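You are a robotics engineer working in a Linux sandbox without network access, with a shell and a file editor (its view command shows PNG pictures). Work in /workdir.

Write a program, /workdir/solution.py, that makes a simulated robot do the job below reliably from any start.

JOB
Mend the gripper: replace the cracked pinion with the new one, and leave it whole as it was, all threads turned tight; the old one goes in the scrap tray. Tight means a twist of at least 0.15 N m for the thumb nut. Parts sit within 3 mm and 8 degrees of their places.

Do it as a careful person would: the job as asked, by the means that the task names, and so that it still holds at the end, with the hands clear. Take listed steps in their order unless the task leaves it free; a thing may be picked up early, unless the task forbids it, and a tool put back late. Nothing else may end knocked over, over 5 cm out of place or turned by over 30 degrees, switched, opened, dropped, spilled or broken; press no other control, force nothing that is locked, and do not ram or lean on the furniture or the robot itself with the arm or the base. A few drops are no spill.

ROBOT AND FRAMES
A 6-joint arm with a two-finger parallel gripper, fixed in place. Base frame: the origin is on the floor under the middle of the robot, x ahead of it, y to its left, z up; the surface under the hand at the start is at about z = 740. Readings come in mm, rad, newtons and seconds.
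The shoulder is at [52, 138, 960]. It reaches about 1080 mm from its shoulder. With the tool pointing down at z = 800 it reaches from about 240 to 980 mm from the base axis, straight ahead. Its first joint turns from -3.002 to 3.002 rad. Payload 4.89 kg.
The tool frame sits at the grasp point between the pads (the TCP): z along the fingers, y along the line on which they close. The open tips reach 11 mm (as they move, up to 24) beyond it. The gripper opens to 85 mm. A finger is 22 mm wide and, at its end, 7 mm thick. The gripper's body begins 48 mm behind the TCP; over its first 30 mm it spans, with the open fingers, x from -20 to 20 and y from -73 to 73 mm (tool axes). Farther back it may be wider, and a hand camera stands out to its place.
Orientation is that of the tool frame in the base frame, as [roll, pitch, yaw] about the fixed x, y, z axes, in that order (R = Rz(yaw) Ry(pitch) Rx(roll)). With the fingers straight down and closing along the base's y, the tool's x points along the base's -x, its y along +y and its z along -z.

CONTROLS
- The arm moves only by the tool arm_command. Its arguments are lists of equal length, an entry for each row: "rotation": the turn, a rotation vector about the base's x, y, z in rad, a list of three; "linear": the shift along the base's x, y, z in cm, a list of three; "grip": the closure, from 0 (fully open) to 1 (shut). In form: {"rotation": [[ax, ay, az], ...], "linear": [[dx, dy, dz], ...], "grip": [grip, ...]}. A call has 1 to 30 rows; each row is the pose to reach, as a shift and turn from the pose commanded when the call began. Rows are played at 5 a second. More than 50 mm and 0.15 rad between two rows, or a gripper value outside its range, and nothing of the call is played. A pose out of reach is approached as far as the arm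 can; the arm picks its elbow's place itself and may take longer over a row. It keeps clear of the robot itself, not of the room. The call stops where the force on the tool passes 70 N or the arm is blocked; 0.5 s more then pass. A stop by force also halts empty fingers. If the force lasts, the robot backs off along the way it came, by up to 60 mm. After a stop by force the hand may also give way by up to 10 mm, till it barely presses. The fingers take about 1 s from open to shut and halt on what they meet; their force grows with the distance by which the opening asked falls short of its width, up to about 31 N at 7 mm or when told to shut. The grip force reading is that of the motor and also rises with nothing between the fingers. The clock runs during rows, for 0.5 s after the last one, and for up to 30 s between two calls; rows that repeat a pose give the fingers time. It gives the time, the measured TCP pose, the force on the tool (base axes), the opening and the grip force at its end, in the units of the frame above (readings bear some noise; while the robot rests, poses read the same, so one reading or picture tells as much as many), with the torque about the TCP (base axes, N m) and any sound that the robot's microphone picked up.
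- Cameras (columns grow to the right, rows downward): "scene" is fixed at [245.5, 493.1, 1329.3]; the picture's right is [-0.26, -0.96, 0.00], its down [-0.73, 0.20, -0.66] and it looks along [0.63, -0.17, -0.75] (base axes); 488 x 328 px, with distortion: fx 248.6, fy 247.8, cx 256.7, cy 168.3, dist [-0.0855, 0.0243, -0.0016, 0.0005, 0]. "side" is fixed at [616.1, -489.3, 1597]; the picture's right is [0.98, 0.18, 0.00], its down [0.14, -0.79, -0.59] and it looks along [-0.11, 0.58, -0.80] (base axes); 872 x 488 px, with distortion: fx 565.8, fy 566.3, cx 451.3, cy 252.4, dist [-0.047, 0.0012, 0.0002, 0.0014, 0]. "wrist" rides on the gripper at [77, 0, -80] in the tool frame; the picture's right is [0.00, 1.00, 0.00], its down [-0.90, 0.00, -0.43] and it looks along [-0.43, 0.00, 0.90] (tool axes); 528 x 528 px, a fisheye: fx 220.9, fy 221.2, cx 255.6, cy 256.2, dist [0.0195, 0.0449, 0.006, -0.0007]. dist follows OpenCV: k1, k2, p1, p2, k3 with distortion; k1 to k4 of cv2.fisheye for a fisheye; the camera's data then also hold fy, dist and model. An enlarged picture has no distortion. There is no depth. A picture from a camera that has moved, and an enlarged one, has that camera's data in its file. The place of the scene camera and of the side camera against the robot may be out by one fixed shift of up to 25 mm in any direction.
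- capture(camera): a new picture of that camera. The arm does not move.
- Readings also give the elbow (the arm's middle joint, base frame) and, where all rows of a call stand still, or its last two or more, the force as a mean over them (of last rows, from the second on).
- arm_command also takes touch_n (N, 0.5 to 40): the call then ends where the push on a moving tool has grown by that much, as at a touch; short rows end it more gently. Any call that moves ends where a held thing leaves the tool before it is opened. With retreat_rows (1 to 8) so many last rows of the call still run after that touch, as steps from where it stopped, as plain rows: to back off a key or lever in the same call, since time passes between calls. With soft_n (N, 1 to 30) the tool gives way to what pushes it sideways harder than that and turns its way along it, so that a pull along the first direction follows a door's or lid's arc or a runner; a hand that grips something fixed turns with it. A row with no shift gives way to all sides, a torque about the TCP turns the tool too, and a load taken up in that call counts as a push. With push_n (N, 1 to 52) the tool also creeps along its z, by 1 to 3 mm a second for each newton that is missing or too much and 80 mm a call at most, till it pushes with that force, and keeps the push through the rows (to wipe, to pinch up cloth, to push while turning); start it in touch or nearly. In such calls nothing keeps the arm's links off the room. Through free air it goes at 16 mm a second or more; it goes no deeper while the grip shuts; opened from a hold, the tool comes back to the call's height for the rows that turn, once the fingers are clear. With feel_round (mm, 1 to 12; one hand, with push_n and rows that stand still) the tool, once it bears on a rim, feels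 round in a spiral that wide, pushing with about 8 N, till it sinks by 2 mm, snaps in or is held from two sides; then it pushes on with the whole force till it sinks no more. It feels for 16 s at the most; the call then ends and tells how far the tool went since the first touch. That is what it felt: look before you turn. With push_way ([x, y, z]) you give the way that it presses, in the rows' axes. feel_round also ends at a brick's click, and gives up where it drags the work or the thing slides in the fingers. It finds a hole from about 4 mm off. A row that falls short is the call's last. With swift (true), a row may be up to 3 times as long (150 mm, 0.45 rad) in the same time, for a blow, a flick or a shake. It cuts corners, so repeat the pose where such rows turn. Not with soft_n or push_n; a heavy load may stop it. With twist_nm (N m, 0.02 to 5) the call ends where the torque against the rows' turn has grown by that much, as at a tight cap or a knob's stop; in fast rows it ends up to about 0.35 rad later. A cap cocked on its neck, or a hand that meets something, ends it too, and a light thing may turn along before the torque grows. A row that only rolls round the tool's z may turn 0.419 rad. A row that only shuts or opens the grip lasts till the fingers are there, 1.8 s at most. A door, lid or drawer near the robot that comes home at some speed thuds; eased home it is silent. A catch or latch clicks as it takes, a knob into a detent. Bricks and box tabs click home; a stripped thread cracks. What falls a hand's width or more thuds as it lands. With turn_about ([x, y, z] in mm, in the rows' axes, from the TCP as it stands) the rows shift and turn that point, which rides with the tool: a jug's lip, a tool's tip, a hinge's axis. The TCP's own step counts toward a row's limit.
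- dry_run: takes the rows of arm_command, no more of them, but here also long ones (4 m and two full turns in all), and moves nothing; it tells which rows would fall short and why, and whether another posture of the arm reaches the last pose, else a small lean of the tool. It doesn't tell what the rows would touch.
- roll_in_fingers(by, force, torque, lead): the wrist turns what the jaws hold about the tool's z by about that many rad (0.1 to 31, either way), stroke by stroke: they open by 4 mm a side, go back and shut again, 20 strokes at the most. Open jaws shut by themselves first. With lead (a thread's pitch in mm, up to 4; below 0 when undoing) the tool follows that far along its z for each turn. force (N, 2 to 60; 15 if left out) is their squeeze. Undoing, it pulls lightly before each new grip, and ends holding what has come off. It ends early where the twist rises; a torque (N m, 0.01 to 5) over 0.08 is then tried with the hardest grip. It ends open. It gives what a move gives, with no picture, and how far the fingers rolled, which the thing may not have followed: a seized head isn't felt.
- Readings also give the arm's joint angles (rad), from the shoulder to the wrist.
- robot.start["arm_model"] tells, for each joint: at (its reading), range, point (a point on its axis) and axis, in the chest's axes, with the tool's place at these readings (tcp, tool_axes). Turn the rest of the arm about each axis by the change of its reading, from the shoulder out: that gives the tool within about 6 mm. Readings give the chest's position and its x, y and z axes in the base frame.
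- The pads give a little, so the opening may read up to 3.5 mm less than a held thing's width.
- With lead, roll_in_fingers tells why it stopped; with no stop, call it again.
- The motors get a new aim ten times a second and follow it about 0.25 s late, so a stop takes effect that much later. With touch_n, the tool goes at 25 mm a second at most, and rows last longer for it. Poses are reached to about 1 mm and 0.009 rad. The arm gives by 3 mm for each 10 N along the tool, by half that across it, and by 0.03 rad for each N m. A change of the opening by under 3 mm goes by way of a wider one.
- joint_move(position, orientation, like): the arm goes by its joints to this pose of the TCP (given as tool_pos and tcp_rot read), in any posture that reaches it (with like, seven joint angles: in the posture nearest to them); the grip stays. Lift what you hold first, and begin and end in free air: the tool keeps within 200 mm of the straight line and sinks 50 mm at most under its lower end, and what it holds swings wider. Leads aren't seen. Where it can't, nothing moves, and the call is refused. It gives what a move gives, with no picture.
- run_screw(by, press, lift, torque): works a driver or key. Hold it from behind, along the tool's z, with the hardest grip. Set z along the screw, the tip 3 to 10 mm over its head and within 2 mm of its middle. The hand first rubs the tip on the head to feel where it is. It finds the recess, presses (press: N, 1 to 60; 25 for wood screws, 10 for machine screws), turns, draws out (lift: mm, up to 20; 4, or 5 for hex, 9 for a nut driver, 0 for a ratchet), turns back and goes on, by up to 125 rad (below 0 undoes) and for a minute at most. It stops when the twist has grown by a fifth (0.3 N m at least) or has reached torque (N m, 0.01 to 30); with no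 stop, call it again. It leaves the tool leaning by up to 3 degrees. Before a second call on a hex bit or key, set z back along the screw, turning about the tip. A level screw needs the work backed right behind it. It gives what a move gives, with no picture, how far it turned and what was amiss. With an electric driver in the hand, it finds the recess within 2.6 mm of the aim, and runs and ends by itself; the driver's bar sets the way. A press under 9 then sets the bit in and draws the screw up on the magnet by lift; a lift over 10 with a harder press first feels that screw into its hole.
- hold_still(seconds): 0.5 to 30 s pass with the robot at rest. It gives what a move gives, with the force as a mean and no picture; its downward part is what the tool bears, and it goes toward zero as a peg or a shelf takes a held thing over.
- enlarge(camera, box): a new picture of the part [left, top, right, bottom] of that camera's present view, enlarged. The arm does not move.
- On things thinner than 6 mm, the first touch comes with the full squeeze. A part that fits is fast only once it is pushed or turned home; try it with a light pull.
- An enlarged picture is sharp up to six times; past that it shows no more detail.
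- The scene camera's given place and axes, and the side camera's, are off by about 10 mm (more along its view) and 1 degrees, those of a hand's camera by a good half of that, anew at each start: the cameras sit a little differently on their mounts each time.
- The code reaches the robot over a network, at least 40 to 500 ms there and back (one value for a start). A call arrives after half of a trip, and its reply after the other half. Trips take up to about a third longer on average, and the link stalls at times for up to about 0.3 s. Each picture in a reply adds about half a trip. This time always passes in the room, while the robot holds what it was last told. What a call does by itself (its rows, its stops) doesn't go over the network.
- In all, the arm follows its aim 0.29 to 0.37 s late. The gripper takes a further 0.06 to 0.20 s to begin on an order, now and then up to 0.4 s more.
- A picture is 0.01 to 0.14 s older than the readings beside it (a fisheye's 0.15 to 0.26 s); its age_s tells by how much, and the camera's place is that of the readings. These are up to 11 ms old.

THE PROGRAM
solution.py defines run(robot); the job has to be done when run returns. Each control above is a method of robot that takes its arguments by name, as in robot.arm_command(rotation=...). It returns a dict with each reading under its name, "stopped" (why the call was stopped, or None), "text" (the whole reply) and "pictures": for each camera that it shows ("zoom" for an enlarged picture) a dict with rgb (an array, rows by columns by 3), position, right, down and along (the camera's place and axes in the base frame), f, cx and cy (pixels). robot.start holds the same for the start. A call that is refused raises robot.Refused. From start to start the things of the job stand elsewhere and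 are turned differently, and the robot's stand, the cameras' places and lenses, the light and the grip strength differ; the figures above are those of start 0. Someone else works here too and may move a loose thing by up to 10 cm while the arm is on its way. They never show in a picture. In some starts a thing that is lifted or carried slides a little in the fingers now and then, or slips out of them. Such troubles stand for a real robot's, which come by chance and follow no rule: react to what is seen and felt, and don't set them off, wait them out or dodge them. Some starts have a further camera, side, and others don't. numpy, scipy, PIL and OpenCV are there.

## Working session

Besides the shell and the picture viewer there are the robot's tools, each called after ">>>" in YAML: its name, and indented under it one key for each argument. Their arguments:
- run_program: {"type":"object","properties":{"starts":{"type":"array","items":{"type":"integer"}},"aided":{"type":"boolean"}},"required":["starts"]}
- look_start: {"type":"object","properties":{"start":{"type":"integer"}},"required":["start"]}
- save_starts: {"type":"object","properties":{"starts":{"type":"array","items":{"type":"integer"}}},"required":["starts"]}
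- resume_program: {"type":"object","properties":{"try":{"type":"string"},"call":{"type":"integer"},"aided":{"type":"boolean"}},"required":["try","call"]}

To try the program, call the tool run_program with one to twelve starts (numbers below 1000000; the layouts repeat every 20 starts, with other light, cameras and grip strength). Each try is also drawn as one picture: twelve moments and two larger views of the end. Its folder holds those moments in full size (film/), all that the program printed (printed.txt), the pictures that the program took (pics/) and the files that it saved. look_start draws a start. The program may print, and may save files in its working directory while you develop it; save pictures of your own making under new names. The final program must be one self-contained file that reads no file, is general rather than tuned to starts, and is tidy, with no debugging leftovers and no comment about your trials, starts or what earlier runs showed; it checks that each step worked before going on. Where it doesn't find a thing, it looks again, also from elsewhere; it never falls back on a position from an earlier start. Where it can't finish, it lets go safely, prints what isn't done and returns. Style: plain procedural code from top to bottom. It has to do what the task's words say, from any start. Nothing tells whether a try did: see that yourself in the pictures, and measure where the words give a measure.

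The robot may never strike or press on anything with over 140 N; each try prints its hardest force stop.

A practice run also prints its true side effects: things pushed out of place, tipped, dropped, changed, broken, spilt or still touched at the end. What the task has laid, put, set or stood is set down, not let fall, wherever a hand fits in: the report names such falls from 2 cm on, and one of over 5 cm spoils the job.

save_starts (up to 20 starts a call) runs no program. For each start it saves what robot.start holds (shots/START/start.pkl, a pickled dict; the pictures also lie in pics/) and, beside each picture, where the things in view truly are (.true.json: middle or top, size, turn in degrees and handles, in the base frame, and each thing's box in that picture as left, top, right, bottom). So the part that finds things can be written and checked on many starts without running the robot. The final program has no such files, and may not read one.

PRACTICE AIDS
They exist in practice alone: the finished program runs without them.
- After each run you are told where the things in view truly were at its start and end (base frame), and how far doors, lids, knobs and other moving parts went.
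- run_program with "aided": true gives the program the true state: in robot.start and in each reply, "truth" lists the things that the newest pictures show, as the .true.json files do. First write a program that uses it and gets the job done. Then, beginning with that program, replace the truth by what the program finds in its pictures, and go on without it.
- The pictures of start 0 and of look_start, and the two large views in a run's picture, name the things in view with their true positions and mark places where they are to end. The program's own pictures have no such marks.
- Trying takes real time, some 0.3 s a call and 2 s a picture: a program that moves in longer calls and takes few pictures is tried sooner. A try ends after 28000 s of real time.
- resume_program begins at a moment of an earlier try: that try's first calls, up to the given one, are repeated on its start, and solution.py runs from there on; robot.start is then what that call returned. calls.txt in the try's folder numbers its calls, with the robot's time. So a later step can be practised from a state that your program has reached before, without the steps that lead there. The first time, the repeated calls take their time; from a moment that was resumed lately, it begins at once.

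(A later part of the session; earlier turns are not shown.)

```bash
cd /workdir && sed -n 1,480p main.py
```

```text
"""Replace the cracked pinion of a rack-and-pinion gripper.

Lengths are in mm and angles in rad. The "work frame" has its origin on the table under the
pinion's shaft, x along the racks and y along the bearing bridge, away from the robot.
A part's "foot" is the middle of its underside.
"""
import itertools
from types import SimpleNamespace

import cv2
import numpy as np
from scipy.ndimage import map_coordinates
from scipy.optimize import least_squares, minimize
from scipy.spatial.transform import Rotation

TABLE_GUESS = 740.0
TIP = 24.0                      # how far the nearly shut finger tips reach beyond the TCP
WRIST = 242.0                   # how far the wrist's middle lies behind the TCP
TRAVEL, OVER = 165.0, 320.0     # the TCP's heights over the table that clear the gripper, and the leaflet
LOW = 36.0                      # the height at which a carried part clears loose things and the tray's rim
FAR = 90.0                      # the leaflet stands beyond this y
EASY_REACH = 940.0              # farther from the base than this, the hand has to lean to put a thing down
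THREAD_LEAD, THREAD_LENGTH = 1.0, 6.0
JAW_TOP = 108.0                 # the height of the jaws, the gripper's highest parts
TOO_FAR = "out of reach"        # how a reply tells of a row that fell short
DOWN = Rotation.from_matrix(np.diag([-1.0, 1.0, -1.0]))
UP = np.array([0.0, 0.0, 1.0])

# The red marks in the work frame: two on the housing, then the two on the jaws.
MARKS = np.array([[-63.0, -34.35, 55.0], [63.0, 34.35, 55.0], [-63.0, -26.2, 55.0], [63.0, 26.2, 55.0]])

# What stays of the gripper, as boxes in the work frame: x, y, half length, half width, top.
BOXES = [(0, 0, 59, 59, 8), (0, 0, 94.5, 37.5, 55), (0, 0, 10, 62, 55), (0, 0, 5, 5, 92),
         (0, -52, 7, 7, 82), (0, 52, 7, 7, 82), (0, -52, 3, 3, 102), (0, 52, 3, 3, 102),
         (-62, 0, 13, 13, JAW_TOP), (62, 0, 13, 13, JAW_TOP)]

S = SimpleNamespace()           # the robot, its last reply, its commanded pose and what has been measured


class Trouble(Exception):
    """A step has failed."""


class Slipped(Trouble):
    """The part is no longer in the fingers."""


class Lost(Trouble):
    """The part cannot be found or got at."""


def unit(angle):
    return np.array([np.cos(angle), np.sin(angle), 0.0])


def wrap(angle, period=2 * np.pi):
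    return (angle + period / 2) % period - period / 2


def work(x, y, z):
    """A point of the work frame, in the base frame."""
    return S.origin + x * unit(S.heading) + y * unit(S.heading + np.pi / 2) + z * UP


def in_work(points):
    """Points of the base frame, in the work frame."""
    return (points - S.origin) @ Rotation.from_rotvec(S.heading * UP).as_matrix()


# ---------------------------------------------------------------- the parts

def ring(radius, z, count=40, x=0.0):
    """Edge samples round a circle: rows of a point and the edge's direction there."""
    turn = (np.arange(count) + 0.5) * 2 * np.pi / count
    cos, sin, zero = np.cos(turn), np.sin(turn), np.zeros(count)
    return np.c_[x + radius * cos, radius * sin, zero + z, -sin, cos, zero]


def lines(a, b, count, copies):
    """Edge samples along a line and its mirror image, repeated evenly round the z axis."""
    a, b = np.array(a, float), np.array(b, float)
    line = np.c_[np.linspace(a, b, count), np.tile((b - a) / np.linalg.norm(b - a), (count, 1))]
    both = np.r_[line, line * [1, -1, 1, 1, -1, 1]].reshape(-1, 3)
    return np.concatenate([Rotation.from_rotvec(2 * np.pi * k / copies * UP).apply(both).reshape(-1, 6)
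                           for k in range(copies)])


# width           between the fingers
# radius, length  the part's half extents; bore: the radius of its hole
# grip, tip       the heights over the foot of what the pads bear on, and of the finger tips
# post            the height of the shaft or stud that it goes over
# approach, hold  the hand's yaw at the seat, in the work frame, and the part's yaw in the hand
# period          the turn after which it looks the same, 0 if it is round
# steps           its cylinders as radius, bottom and top
# rests           the tilts at which it may lie after a fall
# edges           what shows of it from above
NUT = dict(width=26, radius=13, length=13, height=15.3, bore=3.37, grip=10.6, tip=3.0, post=102,
           approach=np.pi / 2, hold=0, period=0, steps=[(7, 0, 6), (13, 6, 15.3)], rests=np.radians([0, 40, 90, 180]),
           edges=np.r_[ring(3.37, 15.3), ring(12.4, 15.3, 60), ring(13, 14.7)])
BRIDGE = dict(width=36, radius=18, length=66, height=20, bore=11, grip=3, tip=1.2, post=102,
              approach=np.pi / 2, hold=0, period=np.pi, steps=[(18, 0, 6), (16, 6, 20)],
              rests=np.radians([0, 99, 180]),
              edges=np.r_[ring(3.5, 6, 24, 52), ring(3.5, 6, 24, -52), ring(16, 19.4, 24),
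                          lines((22, 18, 6), (50, 18, 6), 10, 2), lines((66, 1, 6), (66, 4, 6), 4, 2)])
BEARING = dict(width=22, radius=11, length=11, height=9, bore=4.55, grip=4.5, tip=1.5, post=92,
               approach=np.pi / 4, hold=0, period=0, steps=[(11, 0, 9)], rests=np.radians([0, 40, 90]),
               edges=np.r_[ring(4.55, 9, 24), ring(6.4, 9), ring(8.8, 9, 60), ring(11, 8.3)])
BUSH = dict(width=17, radius=8.5, length=8.5, height=12, bore=4.6, grip=6, tip=2.0, post=92,
            approach=np.pi / 4, hold=0, period=0, steps=[(8.5, 0, 12)], rests=np.radians([0, 90]),
            edges=np.r_[ring(4.6, 12), ring(7.8, 12), ring(8.5, 11.3)])
PINION = dict(width=22, radius=21, length=21, height=24, grip=17, tip=13.0, post=92,
              approach=np.pi / 4, hold=np.pi / 4, period=np.pi / 2, steps=[(21, 0, 10), (11, 10, 24)], rests=[0],
              edges=np.r_[lines((4.6, 0.4, 24), (4.6, 4, 24), 8, 4), ring(11, 23.4), ring(11, 10, 24), ring(14, 10, 24),
                          lines((15, 2.35, 10), (17.5, 2.05, 10), 2, 12),
                          lines((18.5, 1.8, 10), (20.4, 1.1, 10), 2, 12)])


def new_part(name, kind, y, z, warm):
    """A part whose seat is at (0, y, z) in the work frame; warm tells brass and brown from grey and black.

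    foot, yaw and tilt tell where it lies, how the hand is to take it, and how far its top leans toward
    that hand's camera; held is its pose in the fingers.
    """
    part = SimpleNamespace(name=name, seat=work(0, y, z), seated=True, lost=False, tilt=0.0, held=None,
                           threaded=kind is NUT, warm=warm, **kind)
    part.foot, part.yaw = part.seat, S.heading + part.approach
    S.parts.append(part)
    return part


def grip_height(part, tilt):
    """How high the gripped stretch of the part has its middle when the part rests at that tilt."""
    return max(radius * abs(np.sin(tilt)) + (part.grip - z) * np.cos(tilt)
               for radius, *ends in part.steps for z in ends)


def resting_edges(part, tilt):
    """The edges that show from above when the part rests with its top tilted toward -x, or the bridge toward -y."""
    if not tilt:
        return part.edges
    if part.length > part.radius:
        turn = Rotation.from_rotvec([tilt, 0, 0])
        edges = np.r_[ring(part.bore, 0), part.edges[part.edges[:, 2] < part.height / 2] * [1, 1, 0, 1, 1, 1]]
        if tilt < 3:
            edges = np.r_[edges[edges[:, 1] > part.bore], part.edges[part.edges[:, 1] > 4]]
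    else:
        turn = Rotation.from_rotvec([0, -tilt, 0])
        edges = np.r_[ring(part.bore, 0, 24), ring(part.bore, part.height, 24)]
        for radius, low, high in part.steps:
            flanks = lines((0, radius, low + 1), (0, radius, high - 1), int(high - low), 1)
            edges = np.r_[edges, ring(radius, low), ring(radius, high), flanks]
        rays = edges[:, None, :3] + np.arange(3, 30)[:, None] * turn.inv().apply(UP)
        off, z = np.hypot(rays[..., 0], rays[..., 1]), rays[..., 2]
        edges = edges[~np.any([(part.bore - 0.2 < off) & (off < radius + 0.2) & (low - 0.01 < z) & (z < high + 0.01)
                               for radius, low, high in part.steps], (0, 2))]
    points = turn.apply(edges[:, :3] - part.grip * UP) + grip_height(part, tilt) * UP
    return np.c_[points, turn.apply(edges[:, 3:])]


def spine(part):
    """Points along the middle of the part's underside, where it lies."""
    return part.foot + np.linspace(-1, 1, 9)[:, None] * (part.length - part.radius) * unit(part.yaw)


def off_part(part, points, yaw=0.0):
    """How far points, counted from the part's foot, lie outside its outline."""
    along = np.clip(points @ unit(yaw), part.radius - part.length, part.length - part.radius)
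    return np.linalg.norm((points - along[..., None] * unit(yaw))[..., :2], axis=-1) - part.radius


# ---------------------------------------------------------------- keeping clear

def patch(x0, x1, y0, y1, z):
    """Points that cover a rectangle and its mirror image across the x axis."""
    x, y = np.meshgrid(*(np.linspace(a, b, int((b - a) / 5) + 2) for a, b in ((x0, x1), (y0, y1))))
    return np.c_[np.r_[x, x].ravel(), np.r_[y, -y].ravel(), np.full(2 * x.size, z)]


def hand_outline(opening):
    """Points on the fingers, their links, the camera and the wrist, in the tool frame."""
    pad = opening / 2
    return np.concatenate([patch(*slab) for slab in (
        (-11, 11, pad, pad + 7, TIP), (-11, 11, pad, pad + 13, 17), (-12, 12, pad, pad + 13, -3),
        (-14, 14, pad, pad + 31, -22), (-18, 18, 0, pad + 38, -45), (-20, 20, 0, 68, -72),
        (-55, 90, 0, 17, -76), (-38, 38, 0, 38, -100), (-55, 96, 0, 17, -115), (-38, 38, 0, 38, -180),
        (-55, 55, 0, 55, -WRIST))])


def gripper_height(points, margin):
    """How high the gripper stands under these points, or within margin of them."""
    x, y, _ = np.moveaxis(in_work(points), -1, 0)
    tops = [top * ((np.abs(x - cx) < dx + margin) & (np.abs(y - cy) < dy + margin)) for cx, cy, dx, dy, top in BOXES]
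    for part in S.parts:
        if part.seated:
            off_axis = off_part(part, points - part.seat, S.heading + np.pi / 2) + part.radius
            tops += [(in_work(part.seat)[2] + top) * (off_axis < radius + margin) for radius, _, top in part.steps]
    return np.max(tops, 0)


def headroom(points, margin, plan=None):
    """How far the points stay above the table, the gripper and the things on a plan of the table.

    A thing counts as rising steeply from its outline, as the leaflet does; before the leaflet all are low.
    """
    ground = gripper_height(points, margin)
    if plan:
        cells = ((points - plan.places[0, 0]) / plan.scale)[:, 1::-1]
        inside = map_coordinates(plan.depth, cells.T, order=1, cval=-99) + margin
        tallest = np.where(in_work(points)[:, 1] > FAR, 270, 26)
        ground = np.maximum(ground, np.minimum(12 + 2 * inside, tallest) * (inside > 0))
    return (points[:, 2] - S.origin[2] - ground).min()


def within_reach(pos, rot=DOWN):
    """The TCP place nearest to pos, and as high, that the arm easily reaches."""
    wrist = pos - rot.apply(WRIST * UP) - S.shoulder
    out = np.linalg.norm(wrist[:2])
    return pos + wrist * [1, 1, 0] * (np.clip(out, 270, 105 + np.sqrt(800 ** 2 - wrist[2] ** 2)) / out - 1)


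# ---------------------------------------------------------------- moving

def attitude(yaw, lean=(0, 0, 0)):
    """Fingers down and turned by yaw, then leant by a rotation vector. At yaw 0 the camera is on the -x side."""
    return Rotation.from_rotvec(lean) * Rotation.from_rotvec(yaw * UP) * DOWN


def tool_pose():
    return np.array(S.reply["tool_pos"], float), Rotation.from_euler("xyz", S.reply["tcp_rot"])


def neutral_yaw():
    """The yaw at which the wrist's last joint is in the middle of its range."""
    return S.reply["joint angles"][0]


def adopt_pose():
    """Take the measured pose as the commanded one."""
    S.pos, rot = tool_pose()
    axis = np.cross(-UP, rot.apply(UP))
    S.lean = axis * np.arctan2(np.linalg.norm(axis), -rot.apply(UP)[2]) / max(np.linalg.norm(axis), 1e-9)
    yaw = (Rotation.from_rotvec(-S.lean) * rot * DOWN.inv()).as_rotvec()[2]
    about = neutral_yaw() - S.reply["joint angles"][-1]
    S.yaw = about + wrap(yaw - about)


def as_command(rows):
    """Rows of (place, yaw, lean), as the robot takes them."""
    back = attitude(S.yaw, S.lean).inv()
    return dict(rotation=[(attitude(*row[1:]) * back).as_rotvec().tolist() for row in rows],
                linear=[((row[0] - S.pos) / 10).tolist() for row in rows], grip=[S.grip] * len(rows))


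def reachable(pos, yaw, lean):
    """Whether the arm can go over that pose, lean, and come down to it."""
    above = np.r_[pos[:2], S.origin[2] + TRAVEL]
    start, end = np.r_[S.pos, S.yaw, S.lean], np.r_[within_reach(above), yaw, 0, 0, 0]
    rows = [(row[:3], row[3], row[4:]) for row in np.linspace(start, end, 8)[1:]]
    rows += [(above, yaw, lean), (pos, yaw, lean)]
    return "would fall short" not in S.robot.dry_run(**as_command(rows))["text"]


def play(rows, **options):
    """Run through rows of (place, yaw, lean). Returns why the arm stopped short, or None."""
    for first in range(0, len(rows), 30):
        batch = rows[first:first + 30]
        S.reply = S.robot.arm_command(**as_command(batch), **options)
        S.pos, S.yaw, S.lean = batch[-1]
        why = S.reply["stopped"] or (TOO_FAR if TOO_FAR in S.reply["text"] else None)
        if why:
            note("stop", why, in_work(tool_pose()[0]), S.reply["grip_width"], [l for l in S.reply["text"].splitlines() if TOO_FAR in l]) if "as much as was asked" not in why else 0
            adopt_pose()
        if S.holding and (S.reply["grip_width"] < S.held_width - 5 or "left the tool" in (why or "")):
            raise Slipped(f"the {S.holding.name} slipped out of the fingers")
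        if why:
            return why
    return None


def move(pos=None, yaw=None, lean=None, width=None, step=40.0, turn=0.14, rest=0, **options):
    """Go straight to a pose and an opening; what is left out stays. Returns why it stopped short, or None."""
    shift = np.zeros(3) if pos is None else pos - S.pos
    spin = 0.0 if yaw is None else yaw - S.yaw
    tilt = np.zeros(3) if lean is None else np.array(lean, float) - S.lean
    if width is not None:
        S.grip = float(np.clip(1 - width / 85.0, 0, 1))
    count = int(max(1, np.ceil(np.linalg.norm(shift) / step), np.ceil(np.hypot(spin, np.linalg.norm(tilt)) / turn)))
    shares = np.r_[np.arange(1, count + 1) / count, np.ones(rest)]
    return play([(S.pos + s * shift, S.yaw + s * spin, S.lean + s * tilt) for s in shares], **options)


def go(*pose, or_near=False, **options):
    """A move through free air, which has to arrive, or else may end as near as the arm reaches."""
    for _ in range(2):
        why = move(*pose, **options)
        if not why or (or_near and why == TOO_FAR):
            return
    raise Trouble(f"the arm was stopped on its way: {why}")


def settle(pos, yaw=None, lean=None):
    """Go to a pose and take out what the arm falls short of it."""
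    yaw, lean = S.yaw if yaw is None else yaw, S.lean if lean is None else lean
    go(pos, yaw, lean)
    for _ in range(3):
        at, rot = tool_pose()
        if np.abs(at - pos).max() < 0.45 and (rot * attitude(yaw, lean).inv()).magnitude() < 0.007:
            return
        adopt_pose()
        S.pos, S.yaw, S.lean = 0.8 * S.pos + 0.2 * pos, 0.8 * S.yaw + 0.2 * yaw, 0.8 * S.lean + 0.2 * np.array(lean)
        go(pos, yaw, lean)


def travel(point, height=TRAVEL, yaw=None, width=None):
    """Bring the TCP so high over the point, or as near as the arm reaches; at the far side, over the leaflet."""
    yaw = S.yaw if yaw is None else yaw
    goal = np.r_[point[:2], S.origin[2] + height]
    level = max(S.pos[2], goal[2])
    if max(in_work(S.pos)[1], in_work(goal)[1]) > FAR and np.linalg.norm((goal - S.pos)[:2]) > 20:
        level = max(level, S.origin[2] + OVER)
    if level > S.pos[2] + 3:
        go(within_reach(np.r_[S.pos[:2], level]), or_near=True)
    if level > goal[2] + 3:
        go(within_reach(np.r_[goal[:2], level]), yaw, (0, 0, 0), or_near=True)
    go(within_reach(goal), yaw, (0, 0, 0), width=width, rest=2, or_near=True)


def feel_down(depth, force=4.0):
    """Lower the hand by at most depth, on past mere rubs, till it bears on something. Returns whether it does."""
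    goal, reached = S.pos - depth * UP, np.inf
    while move(goal, step=4, touch_n=force):
        note("touch", in_work(S.pos), S.reply["force"])
        if S.pos[2] > reached - 0.4:
            return True
        reached = S.pos[2]
    return False


# ---------------------------------------------------------------- pictures

def placed(picture):
    """The picture with the place that the wrist camera has now."""
    pos, rot = tool_pose()
    return dict(picture, tool=(pos, rot), position=pos + rot.apply(S.mount[0]), axes=rot.as_matrix() @ S.mount[1])


def project(view, points):
    local = (np.asarray(points, float) - view["position"]) @ view["axes"]
    if view.get("model") == "fisheye":
        off = np.maximum(np.hypot(local[..., 0], local[..., 1]), 1e-9)
        angle = np.arctan2(off, local[..., 2])
        bent = angle * (1 + sum(k * angle ** (2 * i + 2) for i, k in enumerate(view["dist"])))
        flat = local[..., :2] * (bent / off)[..., None]
    else:
        flat = local[..., :2] / np.maximum(local[..., 2:], 1e-6)
    return flat * [view["f"], view.get("fy", view["f"])] + [view["cx"], view["cy"]]


def on_plane(view, pixels, z):
    """Where pixels of an enlarged picture lie on the level plane at height z."""
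    flat = (np.asarray(pixels, float) - [view["cx"], view["cy"]]) / view["f"]
    rays = np.concatenate([flat, np.ones_like(flat[..., :1])], -1) @ view["axes"].T
    return view["position"] + rays * (z - view["position"][2]) / rays[..., 2:]


def capture():
    return placed(S.robot.capture(camera="wrist")["pictures"]["wrist"])


def enlarge(point, radius):
    """An enlarged wrist picture of what lies within radius of the point."""
    lens = placed(S.lens)
    u, v = project(lens, point)
    half = lens["f"] * np.arctan(radius / np.linalg.norm(point - lens["position"]))
    rows, columns = lens["rgb"].shape[:2]
    box = [max(u - half, 0), max(v - half, 0), min(u + half, columns), min(v + half, rows)]
    return placed(S.robot.enlarge(camera="wrist", box=[int(round(b)) for b in box])["pictures"]["zoom"])


def camera_over(point, height, yaw, lean=(0, 0, 0)):
    """The TCP place that puts the camera so high over the point, along the tool's axis."""
    return point - attitude(yaw, lean).apply(S.mount[0] + height * UP)


def plan_view(view, centre, half, scale):
    """Redraw a picture as seen from above on the level plane through centre.

    Returns the colours, which cells the camera saw past the hand, and each cell's place.
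    """
    ticks = np.arange(-half, half + scale / 2, scale)
    places = np.dstack([*np.meshgrid(ticks, ticks), np.zeros((len(ticks),) * 2)]) + centre
    pixels = project(view, places).astype(np.float32)
    colours = cv2.remap(view["rgb"], pixels[..., 0], pixels[..., 1], cv2.INTER_LINEAR).astype(np.float32)
    rows, columns = view["rgb"].shape[:2]
    local = (places - view["position"]) @ view["axes"]
    seen = (pixels > 0).all(-1) & (pixels[..., 0] < columns - 1) & (pixels[..., 1] < rows - 1)
    seen &= (local[..., 2] > 0.5 * np.linalg.norm(local, axis=-1)) & (local[..., 1] < 0.1 * local[..., 2])
    return colours, seen, places


def depth_in(cells, scale):
    """How deep each cell lies within the marked ones; below 0 outside them."""
    inside, outside = (cv2.distanceTransform(mask.astype(np.uint8), cv2.DIST_L2, 5) for mask in (cells, ~cells))
    return scale * np.clip(inside - outside, -200, 200)


def table_map(view, centre, half=330, scale=2.0):
    """A plan view that tells which cells show bare table, and which show things other than the gripper."""
    colours, seen, places = plan_view(view, centre, half, scale)
    shade = np.log(cv2.GaussianBlur(colours, (0, 0), 0.8) + 6)
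    tint = shade[..., ::2] - shade[..., 1:2]
    if S.table_tint is None:
        S.table_tint = np.median(tint[seen], 0)
    near = seen & (np.linalg.norm(tint - S.table_tint, axis=-1) < 0.18)
    usual = np.median(tint[near], 0) if near.any() else S.table_tint
    bare = seen & (np.linalg.norm(tint - usual, axis=-1) < 0.18)
    _, labels, stats, _ = cv2.connectedComponentsWithStats(bare.astype(np.uint8), connectivity=4)
    bare &= stats[labels, 4] * scale ** 2 > 3000
    rays = (view["position"] - places) / (view["position"][2] - centre[2])
    things = seen & ~bare
    for z in (7, 25, 40, 54, 68, 81, 91, 101, 107):
        things &= gripper_height(places + z * rays, 4) < z
    return SimpleNamespace(eye=view["position"], seen=seen, places=places, bare=bare, things=things,
                           warmth=shade[..., 0] - shade[..., 2], depth=depth_in(things, scale), scale=scale)


def fit_edges(view, edges, frame, guess, spans):
    """Fit a part's edges to a picture.

    A pose is a shift and turns about x, y and z within frame (a place and a rotation). It is sought
    up to spans from guess. Returns the best pose and how well it fits, from about 0 to 1.
    """
    guess, spans = np.array(guess, float), np.array(spans, float)
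    pixels_per_mm = view["f"] / np.linalg.norm(frame[0] + frame[1].apply(guess[:3]) - view["position"])
    camera = dict(view, position=frame[1].inv().apply(view["position"] - frame[0]),
                  axes=frame[1].inv().as_matrix() @ view["axes"])
    image = np.log(view["rgb"].astype(np.float32) + 20)

    def scorer(blur):
        sigma = max(blur * pixels_per_mm, 1.0)
        smooth = cv2.GaussianBlur(image, (0, 0), sigma)
        gx, gy = (cv2.Sobel(smooth, cv2.CV_32F, dx, 1 - dx) * sigma / 8 for dx in (1, 0))
        xx, yy, xy = (gx * gx).sum(2), (gy * gy).sum(2), (gx * gy).sum(2)
        norm = (np.sqrt(xx + yy) + 0.06) * (np.sqrt(xx + yy) + 0.005)
        fields = (xx - yy) / norm, 2 * xy / norm

        def score(poses):
            turned = Rotation.from_euler("XYZ", poses[:, 3:]).as_matrix().transpose(0, 2, 1)
            points = edges[:, :3] @ turned + poses[:, None, :3]
            at = project(camera, points)
            du, dv = np.moveaxis(project(camera, points + 0.1 * edges[:, 3:] @ turned) - at, -1, 0)
            a, b = (map_coordinates(field, [at[..., 1], at[..., 0]], order=1) for field in fields)
            return ((a * (dv * dv - du * du) - b * 2 * du * dv) / (du * du + dv * dv)).mean(1)
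        return score

    free = spans > 0
    size = np.abs(edges[:, :2]).max()
    steps = np.r_[[0.7] * 3, [min(0.12, 1.5 / size)] * 2, 0.7 / size]
    ticks = [np.linspace(-s, s, 2 * int(s / d) + 1) if s >= d else [0.0] for s, d in zip(spans, steps)]
    grid = guess + np.array(list(itertools.product(*ticks)))
    rough, sharp = scorer(0.4), scorer(0.13)
    values = np.concatenate([rough(chunk) for chunk in np.array_split(grid, len(grid) // 2000 + 1)])
    simplex = np.r_[np.zeros((1, free.sum())), np.eye(free.sum())]
    fits = []
    for pose in grid[np.argsort(-values)[:3]]:
        for score, stride in ((rough, 0.7), (sharp, 0.3)):
            basis = np.diag(steps * stride)[free]
            best = minimize(lambda q: -score((pose + q @ basis)[None])[0], simplex[0], method="Nelder-Mead",
                            options=dict(initial_simplex=simplex, xatol=0.03, fatol=1e-3))
            pose = pose + best.x @ basis
        fits.append((pose, -best.fun))
    return max(fits, key=lambda fit: fit[1])


# ---------------------------------------------------------------- finding the gripper

def red_marks(view):
    """The middles, in pixels, of the small red patches in an enlarged picture."""
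    red, green, blue = cv2.GaussianBlur(view["rgb"].astype(np.float32), (0, 0), 0.7).transpose(2, 0, 1)
    mask = (red > 1.45 * green + 8) & (red > 1.15 * blue + 8) & (green < 1.3 * blue + 10)
```

```bash
cd /workdir && sed -n 480,900p main.py
```

```text
    mask = (red > 1.45 * green + 8) & (red > 1.15 * blue + 8) & (green < 1.3 * blue + 10)
    count, labels, stats, middles = cv2.connectedComponentsWithStats(mask.astype(np.uint8))
    found = []
    for i in range(1, count):
        depth = (on_plane(view, middles[i], S.origin[2] + MARKS[0, 2]) - view["position"]) @ view["axes"][:, 2]
        if 2 < stats[i, 4] * (depth / view["f"]) ** 2 < 35:
            weight = cv2.dilate((labels == i).astype(np.uint8), np.ones((5, 5))) * np.clip(red - green - 5, 0, None)
            moments = cv2.moments(weight)
            found.append([moments["m10"] / moments["m00"], moments["m01"] / moments["m00"]])
    return np.array(found).reshape(-1, 2)


def match_marks(view):
    """The gripper's middle and heading from its two pairs of red marks, or None."""
    spots = on_plane(view, red_marks(view), S.origin[2] + MARKS[0, 2])
    pairs = [((a + b) / 2, a - b) for a, b in itertools.combinations(spots, 2) if 5 < np.linalg.norm(a - b) < 12]
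    half = MARKS[1::2, :2].mean(0)
    for (a, across), (b, _) in itertools.combinations(pairs, 2):
        heading = np.arctan2(*(a - b)[1::-1]) - np.arctan2(half[1], half[0])
        if abs(np.linalg.norm(a - b) / (2 * np.linalg.norm(half)) - 1) < 0.12 and abs(across @ unit(heading)) < 4:
            return (a + b) / 2 - MARKS[0, 2] * UP, heading
    return None


def blue_places(view):
    """Places with about as much deep blue as the two jaws show, the likeliest first."""
    colours, seen, places = plan_view(view, np.r_[view["position"][:2], TABLE_GUESS + 60], 550, 2.5)
    red, green, blue = colours.transpose(2, 0, 1)
    mask = seen & (blue > 1.5 * green + 5) & (blue > 2.2 * red + 5)
    density = cv2.GaussianBlur(mask.astype(np.float32), (0, 0), 22)
    found = []
    while density.max() > 0.015 and len(found) < 3:
        found.append(places.reshape(-1, 3)[density.argmax()])
        density[np.linalg.norm(places - found[-1], axis=-1) < 160] = 0
    return found


def find_gripper():
    """Look from high up for the blue jaws, and set the work frame roughly by the red marks."""
    high = TABLE_GUESS + 360
    go(np.r_[S.pos[:2], high], lean=(0, 0, 0), or_near=True)
    for reach, bearing in ((680, 0.1), (620, 0.6), (680, -0.4), (820, 0.2), (480, 0.2)):
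        go(reach * unit(bearing) + high * UP, bearing, rest=1, or_near=True)
        for place, yaw in itertools.product(blue_places(capture()), (bearing, bearing + 0.8)):
            go(camera_over(place, high + 80 - place[2], yaw), yaw, rest=1, or_near=True)
            match = match_marks(enlarge(place, 125))
            if match:
                S.origin = match[0]
                across = np.arctan2(S.origin[1], S.origin[0]) - np.pi / 2
                S.heading = across + wrap(match[1] - across, np.pi)
                return
    raise Trouble("the gripper was not found")


def calibrate():
    """Fit the work frame and the camera's mount to the red marks as seen from several sides."""
    sightings = []
    for x, height, turn, tilt in ((100, 290, 0, 0), (-100, 290, 0, 0), (0, 215, 0, -0.4), (0, 215, 0, 0.4),
                                  (0, 190, 1.5, 0), (0, 190, 0, 0), (0, 190, -1.5, 0), (0, 320, -1.5, 0),
                                  (0, 200, -2.3, 0)):
        yaw, lean = S.heading + np.pi / 2 + turn, tilt * unit(S.heading + np.pi / 2)
        go(camera_over(work(x, 0, MARKS[0, 2]), height, yaw, lean), yaw, lean, rest=3, or_near=True)
        view = enlarge(work(0, 0, MARKS[0, 2]), 95)
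        match = match_marks(view)
        if match:
            pixels, turned = red_marks(view), Rotation.from_rotvec((S.heading + wrap(match[1] - S.heading, np.pi)) * UP)
            expected = project(view, match[0] + turned.apply(MARKS))
            sightings.append((view, pixels[np.linalg.norm(pixels - expected[:, None], axis=-1).argmin(1)]))
    if len(sightings) < 6:
        raise Trouble("the gripper's red marks were seen too seldom to measure its place")

    def mount(q):
        return S.mount[0] + q[:3], S.mount[1] @ Rotation.from_rotvec(q[3:6] / 100).as_matrix()

    def misfit(q):
        place, axes = mount(q)
        marks = MARKS + np.r_[np.zeros(6), q[10:16]].reshape(4, 3)
        marks = S.origin + q[6:9] + Rotation.from_rotvec((S.heading + q[9] / 100) * UP).apply(marks)
        errors = [q[:3] / 30, q[3:6] / 5, q[10:16] / 2]
        for view, pixels in sightings:
            pos, rot = view["tool"]
            lens = dict(view, position=pos + rot.apply(place), axes=rot.as_matrix() @ axes)
            errors.append((project(lens, marks) - pixels).ravel())
        return np.concatenate(errors)

    fit = least_squares(misfit, least_squares(misfit, np.zeros(16)).x, loss="soft_l1", f_scale=0.7)
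    S.mount, S.origin, S.heading = mount(fit.x), S.origin + fit.x[6:9], S.heading + fit.x[9] / 100
    note("calibration", len(sightings), fit.x, fit.fun.std(), "ERR", wrap(S.origin[:2] - [572.79, 148.4], 35.355), S.origin[2] - 740, np.degrees(S.heading) + 45)
    if np.median(np.abs(fit.fun)) > 1.5:
        raise Trouble("the pictures of the gripper's red marks do not agree")


def jaw_offsets():
    """How far along x each jaw's red mark stands from the housing's."""
    yaw = S.heading + np.pi / 2
    for height, y in ((175, 0), (235, 0), (200, -40)):
        travel(camera_over(work(0, y, 0), 0, yaw), height, yaw)
        view = enlarge(work(0, 0, MARKS[0, 2]), 105)
        spots = in_work(on_plane(view, red_marks(view), S.origin[2] + MARKS[0, 2]))
        offsets = [[dx for dx, dy, _ in spots - mark if abs(dy) < 3 and abs(dx) < 35] for mark in MARKS]
        note("marks", offsets)
        if all(offsets):
            nearest = np.array([min(found, key=abs) for found in offsets])
            return nearest[2:] - nearest[:2]
    raise Trouble("the jaws' red marks cannot be seen")


# ---------------------------------------------------------------- finding things on the table

def survey(point):
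    """A map of the table round the point, which the camera sees from high up and clear of the hand."""
    yaw = S.heading + np.pi / 2
    travel(point + 100 * unit(yaw), OVER, yaw)
    return table_map(capture(), np.r_[point[:2], S.origin[2]])


def cells_of(part, plan):
    """The cells of a plan that the part covers where it lies."""
    sight = (part.foot - plan.eye) / (plan.eye - part.foot)[2]
    middle = part.foot + (part.foot[2] + part.height / 2 - S.origin[2]) * sight
    return off_part(part, plan.places - middle, part.yaw) < 3 + part.height / 4


def has_colour(part, warmth):
    """Whether these ratios of red to blue, as logarithms, suit the part."""
    return np.percentile(warmth, 70) > 0.3 if part.warm else np.percentile(warmth, 30) < 0.4


def likely_places(part, plan):
    """Where the plan shows something of the part's size and colour, other than the parts whose places are known."""
    things = plan.things | ~plan.seen
    for other in S.parts:
        if other is not part and not other.seated:
            things &= ~cells_of(other, plan)

    def wider_than(cells, radius):
        disc = cv2.getStructuringElement(cv2.MORPH_ELLIPSE, (2 * int(radius / plan.scale) + 1,) * 2)
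        return cv2.morphologyEx(cells.astype(np.uint8), cv2.MORPH_OPEN, disc) > 0

    large = depth_in(wider_than(things, part.radius + 14), plan.scale) > -6
    small = wider_than(things & plan.seen & ~large, 4)
    count, labels = cv2.connectedComponents(small.astype(np.uint8))
    found = []
    for cells in (labels == i for i in range(1, count)):
        middle, size = plan.places[cells].mean(0), cells.sum() * plan.scale ** 2 / (np.pi * part.radius * part.length)
        note("  blob", in_work(middle), size, np.median(plan.warmth[cells])) if 0.2 < size < 4 else 0
        near = np.linalg.norm(within_reach(middle) - middle) < 100
        if near and 0.3 < size < 3.5 and has_colour(part, plan.warmth[cells]):
            toward = plan.eye - middle
            found.append(middle + toward * [1, 1, 0] * part.height / 2 / toward[2])
    return found


def fit_place(part, view, foot, yaw, span, tilt=0.0, turns=0.0):
    """Fit the resting part to a picture, up to span from foot. Returns the fit's score, foot, yaw and tilt."""
    turned = Rotation.from_rotvec(yaw * UP)
    guess, spans = [0, 0, 0, 0, 0, part.hold], [span, span, 0, 0, 0, turns]
    pose, score = fit_edges(view, resting_edges(part, tilt), (foot, turned), guess, spans)
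    if part.threaded and not tilt:      # an upright nut shows no collar
        collar = ring(part.steps[0][0], part.height)
        score -= max(fit_edges(view, collar, (foot, turned), pose, [0.1, 0, 0, 0, 0, 0])[1] - 0.2, 0)
    foot = foot + turned.apply(pose[:3])
    shade = np.log(plan_view(view, foot + 0.8 * part.height * UP, 0.7 * part.radius, 0.5)[0] + 6)
    note("  fit", part.name, in_work(foot), "tilt", round(np.degrees(tilt)), "yaw", round(np.degrees(wrap(yaw + pose[5] - part.hold - S.heading))), score, np.percentile(shade[..., 0] - shade[..., 2], [30, 70]))
    return score * has_colour(part, shade[..., 0] - shade[..., 2]), foot, yaw + pose[5] - part.hold, tilt


def accept(part, fits, least):
    """Take the best of the fits as the part's place, if it is good enough."""
    score, *place = max(fits, key=lambda fit: fit[0])
    if score >= least:
        part.foot, part.yaw, part.tilt = place
    return score >= least


def look_down_on(foot, yaw, radius, width, plumb=False):
    """An enlarged picture with the hand over foot, or with the camera plumb over it."""
    point = camera_over(foot, 0, yaw) if plumb else foot
    travel(point, OVER if in_work(point)[1] > FAR else TRAVEL, yaw, width)
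    return enlarge(foot + 8 * UP, radius)


def still_there(part):
    """Measure the part afresh where it was left. Returns whether it still stands upright there."""
    view = look_down_on(part.foot, part.yaw, part.length + 15, part.width + 14)
    fits = [fit_place(part, view, part.foot, part.yaw, 5, tilt, 0.08 * bool(part.period))
            for tilt in part.rests if abs(np.sin(tilt)) < 0.01]
    return accept(part, fits, 0.4) and not part.tilt


def found_at(part, place):
    """Whether the part lies about there on the table, whichever way up."""
    view = look_down_on(place, S.heading, part.length + 20, 85, plumb=True)
    fits = [fit_place(part, view, place, S.heading, 7, tilt, np.pi if np.sin(tilt) > 0.01 else part.period / 2)
            for tilt in part.rests]
    return accept(part, fits, 0.36)


def found_on_gripper(part):
    """Whether the part lies flat on its shaft or stud, on the racks or on the base plate."""
    yaw, post = S.heading + part.approach, part.seat + THREAD_LENGTH * part.threaded * UP
    view = look_down_on(work(0, 20, 55), S.heading + np.pi / 2, 125, 85)
    fits = [fit_place(part, view, post, yaw, 0.8)]
    if not part.period:
        fits += [fit_place(part, view, work(0, y, z), yaw, 75) for y, z in ((0, 55), (-20, 8))]
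    found = accept(part, fits, 0.42 if part.period else 0.55)
    part.seated = found and np.linalg.norm((part.foot - post)[:2]) < 3
    if part.seated:
        part.foot, part.yaw = post, yaw
    return found


def locate(part):
    """Look for the part round its last known place, then all over the table."""
    last = part.foot
    lookouts = [last] + [work(x, y, 0) for y in (-40, 230) for x in (-220, 220, 0, -440, 440)]
    for point in lookouts:
        for place in sorted(likely_places(part, survey(point)), key=lambda place: np.linalg.norm(place - last))[:4]:
            if found_at(part, place):
                return
        if point is last and np.linalg.norm(in_work(last)[:2]) < 170 and found_on_gripper(part):
            return
    raise Lost(f"the {part.name} was not found")


def free_spot(part, wish, yaw, lean=0.0):
    """A bare place on the table near the wish, where the hand has room to put the part down at that yaw and lean."""
    rot = attitude(yaw, lean * unit(yaw + np.pi / 2))
    tcp = part.grip * UP - rot.apply((TIP + part.tip - part.grip) * UP) + 11 * abs(np.sin(lean)) * UP
    hand = tcp + rot.apply(hand_outline(part.width + 14))
    for x, y in (wish, (-wish[0], wish[1]), (-350, -30), (350, -30)):
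        plan = survey(work(x, y, 0))
        along = np.round((part.length - part.radius) * unit(yaw)[1::-1] / plan.scale).astype(int)
        room = np.min([np.roll(depth_in(plan.bare, plan.scale), side * along, (0, 1)) for side in (-1, 0, 1)], 0)
        local = in_work(plan.places)
        good = (room > part.radius + 28) & (local[..., 1] < FAR - 5)
        good[1::2], good[:, 1::2] = False, False
        cost = np.linalg.norm(local[good] - [x, y, 0], axis=-1)
        for spot in plan.places[good][np.argsort(cost)]:
            above = spot + tcp + 150 * UP
            if np.allclose(within_reach(above, rot), above) and headroom(spot + hand, 8, plan) > 0:
                return spot
    raise Trouble(f"there is no free place for the {part.name}")


def tray_in(view):
    """The middle of the red tray and the heading of its long side, as the picture shows them, or None."""
    colours, seen, places = plan_view(view, np.r_[view["position"][:2], S.origin[2] + 28], 420, 2.0)
    red, green, blue = colours.transpose(2, 0, 1)
    mask = (seen & (red > 1.8 * green + 5) & (red > 1.6 * blue + 5) & (green < 1.4 * blue + 8)).astype(np.uint8)
    mask = cv2.morphologyEx(mask, cv2.MORPH_CLOSE, np.ones((5, 5)))
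    for outline in cv2.findContours(mask, cv2.RETR_EXTERNAL, cv2.CHAIN_APPROX_SIMPLE)[0]:
        middle, sides, angle = cv2.minAreaRect(places[outline[:, 0, 1], outline[:, 0, 0], :2].astype(np.float32))
        if min(sides) > 90 and max(sides) < 165:
            note("tray", in_work(np.r_[middle, 740]), sides, angle)
            return np.r_[middle, S.origin[2]], np.radians(angle + 90 * (sides[0] < sides[1]))
    return None


def find_tray():
    """The tray, as seen last from nearly above it."""
    yaw = S.heading + np.pi / 2
    for x in (300, 0, -250, 420, -420):
        point = work(x, 40, 0)
        for height in (TRAVEL + 130, TRAVEL + 50):
            travel(point, height, yaw)
            tray = tray_in(capture())
            if not tray:
                break
            point = tray[0] + 80 * unit(yaw)
        else:
            return tray
    raise Trouble("the scrap tray was not found")


# ---------------------------------------------------------------- handling

def look_in_hand(part, standing=False):
    """Measure the part's pose in the fingers.

    While it still stands where it was taken, its height is known. Later it counts as having slid straight down,
    if at all, unless another pose fits the picture clearly better.
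    """
    pos, rot = tool_pose()
    frame = (pos, rot * DOWN)
    view = enlarge(pos + frame[1].apply(part.held[:3] + part.height / 2 * UP), min(part.length + 14, 72))
    far = Rotation.from_rotvec(part.hold * UP).apply(part.edges[:, :3])[:, 0] > -4
    edges = part.edges[~(far & (part.edges[:, 2] < part.tip))]
    turns = {np.pi / 2: 0.1, np.pi: 0.005}.get(part.period, 0)
    if standing:
        part.held, score = fit_edges(view, edges, frame, part.held * [0, 0, 1, 0, 0, 1], [8, 0.6, 0, 0, 0, turns])
        note("standing", part.name, part.held[:3], np.degrees(part.held[5]), score, "foot", in_work(foot_in_hand(part)))
        if score < 0.3:
            let_go(part)
            raise Trouble(f"the {part.name} is not in the fingers' middle")
        return
    slid = fit_edges(view, edges, frame, part.held, [0, 0.6, 10, 0, 0, turns])
    free = fit_edges(view, edges, frame, part.held, [8, 0.6, 8, 0, 0.25, turns])
    note("in hand", part.name, (slid[0] - part.held)[:3], np.degrees(slid[0][5]), slid[1], "|", (free[0] - part.held)[:3], np.degrees(free[0][4:]), free[1])
    pose, score = free if free[1] > slid[1] + 0.08 else slid
    if score < 0.25:
        raise Trouble(f"the {part.name} cannot be made out in the fingers")
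    part.held = pose


def pose_for(part, foot, yaw):
    """The hand's place, yaw and lean that put the held part upright with its foot there."""
    yaw = yaw - (part.held[5] - part.hold)
    lean = -part.held[4] * unit(yaw + np.pi / 2)
    return foot - (attitude(yaw, lean) * DOWN).apply(part.held[:3]), yaw, lean


def foot_in_hand(part):
    pos, rot = tool_pose()
    return pos + (rot * DOWN).apply(part.held[:3])


def close_on(part, least=None):
    """Shut the fingers on something as wide as the part, or as its least extent; on anything else, open them again."""
    go(width=0)
    if S.reply["finger_force"] < 15:
        go(rest=2)
    if not (least or part.width) - 3.5 < S.reply["grip_width"] < part.width + (5 if least else 2):
        note("missed", S.reply["grip_width"])
        let_go(part, 9)
        raise Trouble(f"the {part.name} is not between the fingers")
    pos, rot = tool_pose()
    S.holding, S.held_width = part, S.reply["grip_width"]
    part.held = np.r_[(rot * DOWN).inv().apply(part.foot - pos), 0, -S.lean @ unit(S.yaw + np.pi / 2), part.hold]


def let_go(part, gap=14):
    S.holding = None
    go(width=part.width + gap)
    if S.reply["grip_width"] < part.width + gap / 2:
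        go(rest=2)


def reach_for(part, pos, opening, plan=None):
    """From above, bring the open fingers down round the part till the TCP is at pos, slowly where room is scarce."""
    hand = pos + attitude(S.yaw, S.lean).apply(hand_outline(opening))
    above = 5 + max(part.height - part.tip, 2 * part.radius * abs(np.sin(part.tilt)), -headroom(hand, 8, plan))
    go(pos + (above + 8) * UP, width=opening)
    settle(pos + above * UP)
    if feel_down(above):
        if S.pos[2] > pos[2] + 2.5:
            raise Trouble(f"something is in the fingers' way at the {part.name}")
        go(S.pos + 1.5 * UP)
    else:
        settle(pos)


def lift(part):
    """Draw the held part straight up, off its shaft or studs if it is on them."""
    clear = max(S.origin[2] + part.post * part.seated - foot_in_hand(part)[2], 0) + 5
    if move(S.pos + clear * UP, step=4, touch_n=15):
        raise Trouble(f"the {part.name} does not come off")
    part.seated = False


def take(part):
    """Pick the part up from its seat or from the table."""
    if not part.seated and not still_there(part):
        search(part)
        if not still_there(part):
            raise Trouble(f"the {part.name} does not stay where it was found")
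    if part.seated:
        travel(part.foot, TRAVEL, part.yaw, width=part.width + 14)
    else:
        go(yaw=part.yaw)
    reach_for(part, part.foot + (TIP + part.tip) * UP, part.width + 14)
    close_on(part)
    look_in_hand(part, standing=True)
    if part.seated and part.threaded:
        unscrew(part)
    lift(part)


def route(part, start, end):
    """Closely spaced points along the shortest way that leads as little as may be over the gripper and loose parts.

    Above all it keeps off the jaws, which lie loose in the housing.
    """
    def spaced(corners):
        legs = zip(corners, corners[1:])
        return np.concatenate([np.linspace(a, b, int(np.linalg.norm(b - a) / 3) + 2) for a, b in legs])

    def cost(track):
        under = gripper_height(track + sweep, part.radius).max(0)
        loose = [off_part(other, track + sweep - other.foot, other.yaw).min(0) < part.radius + 4
                 for other in S.parts if other is not part and not other.seated]
        return len(track) + 5 * (under > 0).sum() + 30 * (under >= JAW_TOP).sum() + 3 * np.sum(loose)

    extra = part.length - part.radius
    sweep = np.linspace(-extra, extra, 1 + int(extra / 8))[:, None, None] * unit(S.heading + np.pi / 2)
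    start, end = (np.r_[point[:2], S.origin[2]] for point in (start, end))
    corners = [work(x, y, 0) for x in (-165, -125, -38, 38, 125, 215) for y in (-85 - extra / 2, 86 - extra)]
    tracks = (spaced([start, *via, end]) for count in range(3) for via in itertools.permutations(corners, count))
    return min(tracks, key=cost)


def carry(part, foot, yaw, lean=(0, 0, 0), plan=None):
    """Bring the held part above foot, gently and no higher than need be."""
    underside = patch(-part.length, part.length, 0, part.radius, 0)
    underside = underside[off_part(part, underside) < 2]
    underside = Rotation.from_euler("XYZ", part.held[3:]).apply(underside) + part.held[:3]
    outline = np.r_[hand_outline(S.held_width), DOWN.apply(underside)]
    track = route(part, foot_in_hand(part), foot)
    turns = np.linspace(np.r_[S.yaw, S.lean], np.r_[yaw, lean], len(track))
    places, heights = [], []
    for point, turn in zip(track, turns):
        rot = attitude(turn[0], turn[1:])
        places.append(point - (rot * DOWN).apply(part.held[:3]))
        heights.append(max(LOW, 9 - headroom(places[-1] + rot.apply(outline), 6, plan)))
    along = np.r_[0, np.cumsum(np.linalg.norm(np.diff(track, axis=0), axis=1))]
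    heights = (np.array(heights) - 3 * np.abs(along - along[:, None])).max(1)
    path = np.r_[[np.r_[S.pos, S.yaw, S.lean]], np.c_[np.array(places) + heights[:, None] * UP, turns]]
    shifts, spins = (np.linalg.norm(np.diff(half, axis=0), axis=1) for half in (path[:, :3], path[:, 3:]))
    clock = np.r_[0, np.cumsum(np.maximum(shifts / 13, spins / 0.12))]
    ticks = np.r_[np.linspace(0, clock[-1], int(clock[-1]) + 2)[1:], clock[-1], clock[-1]]
    rows = np.array([np.interp(ticks, clock, column) for column in path.T]).T
```

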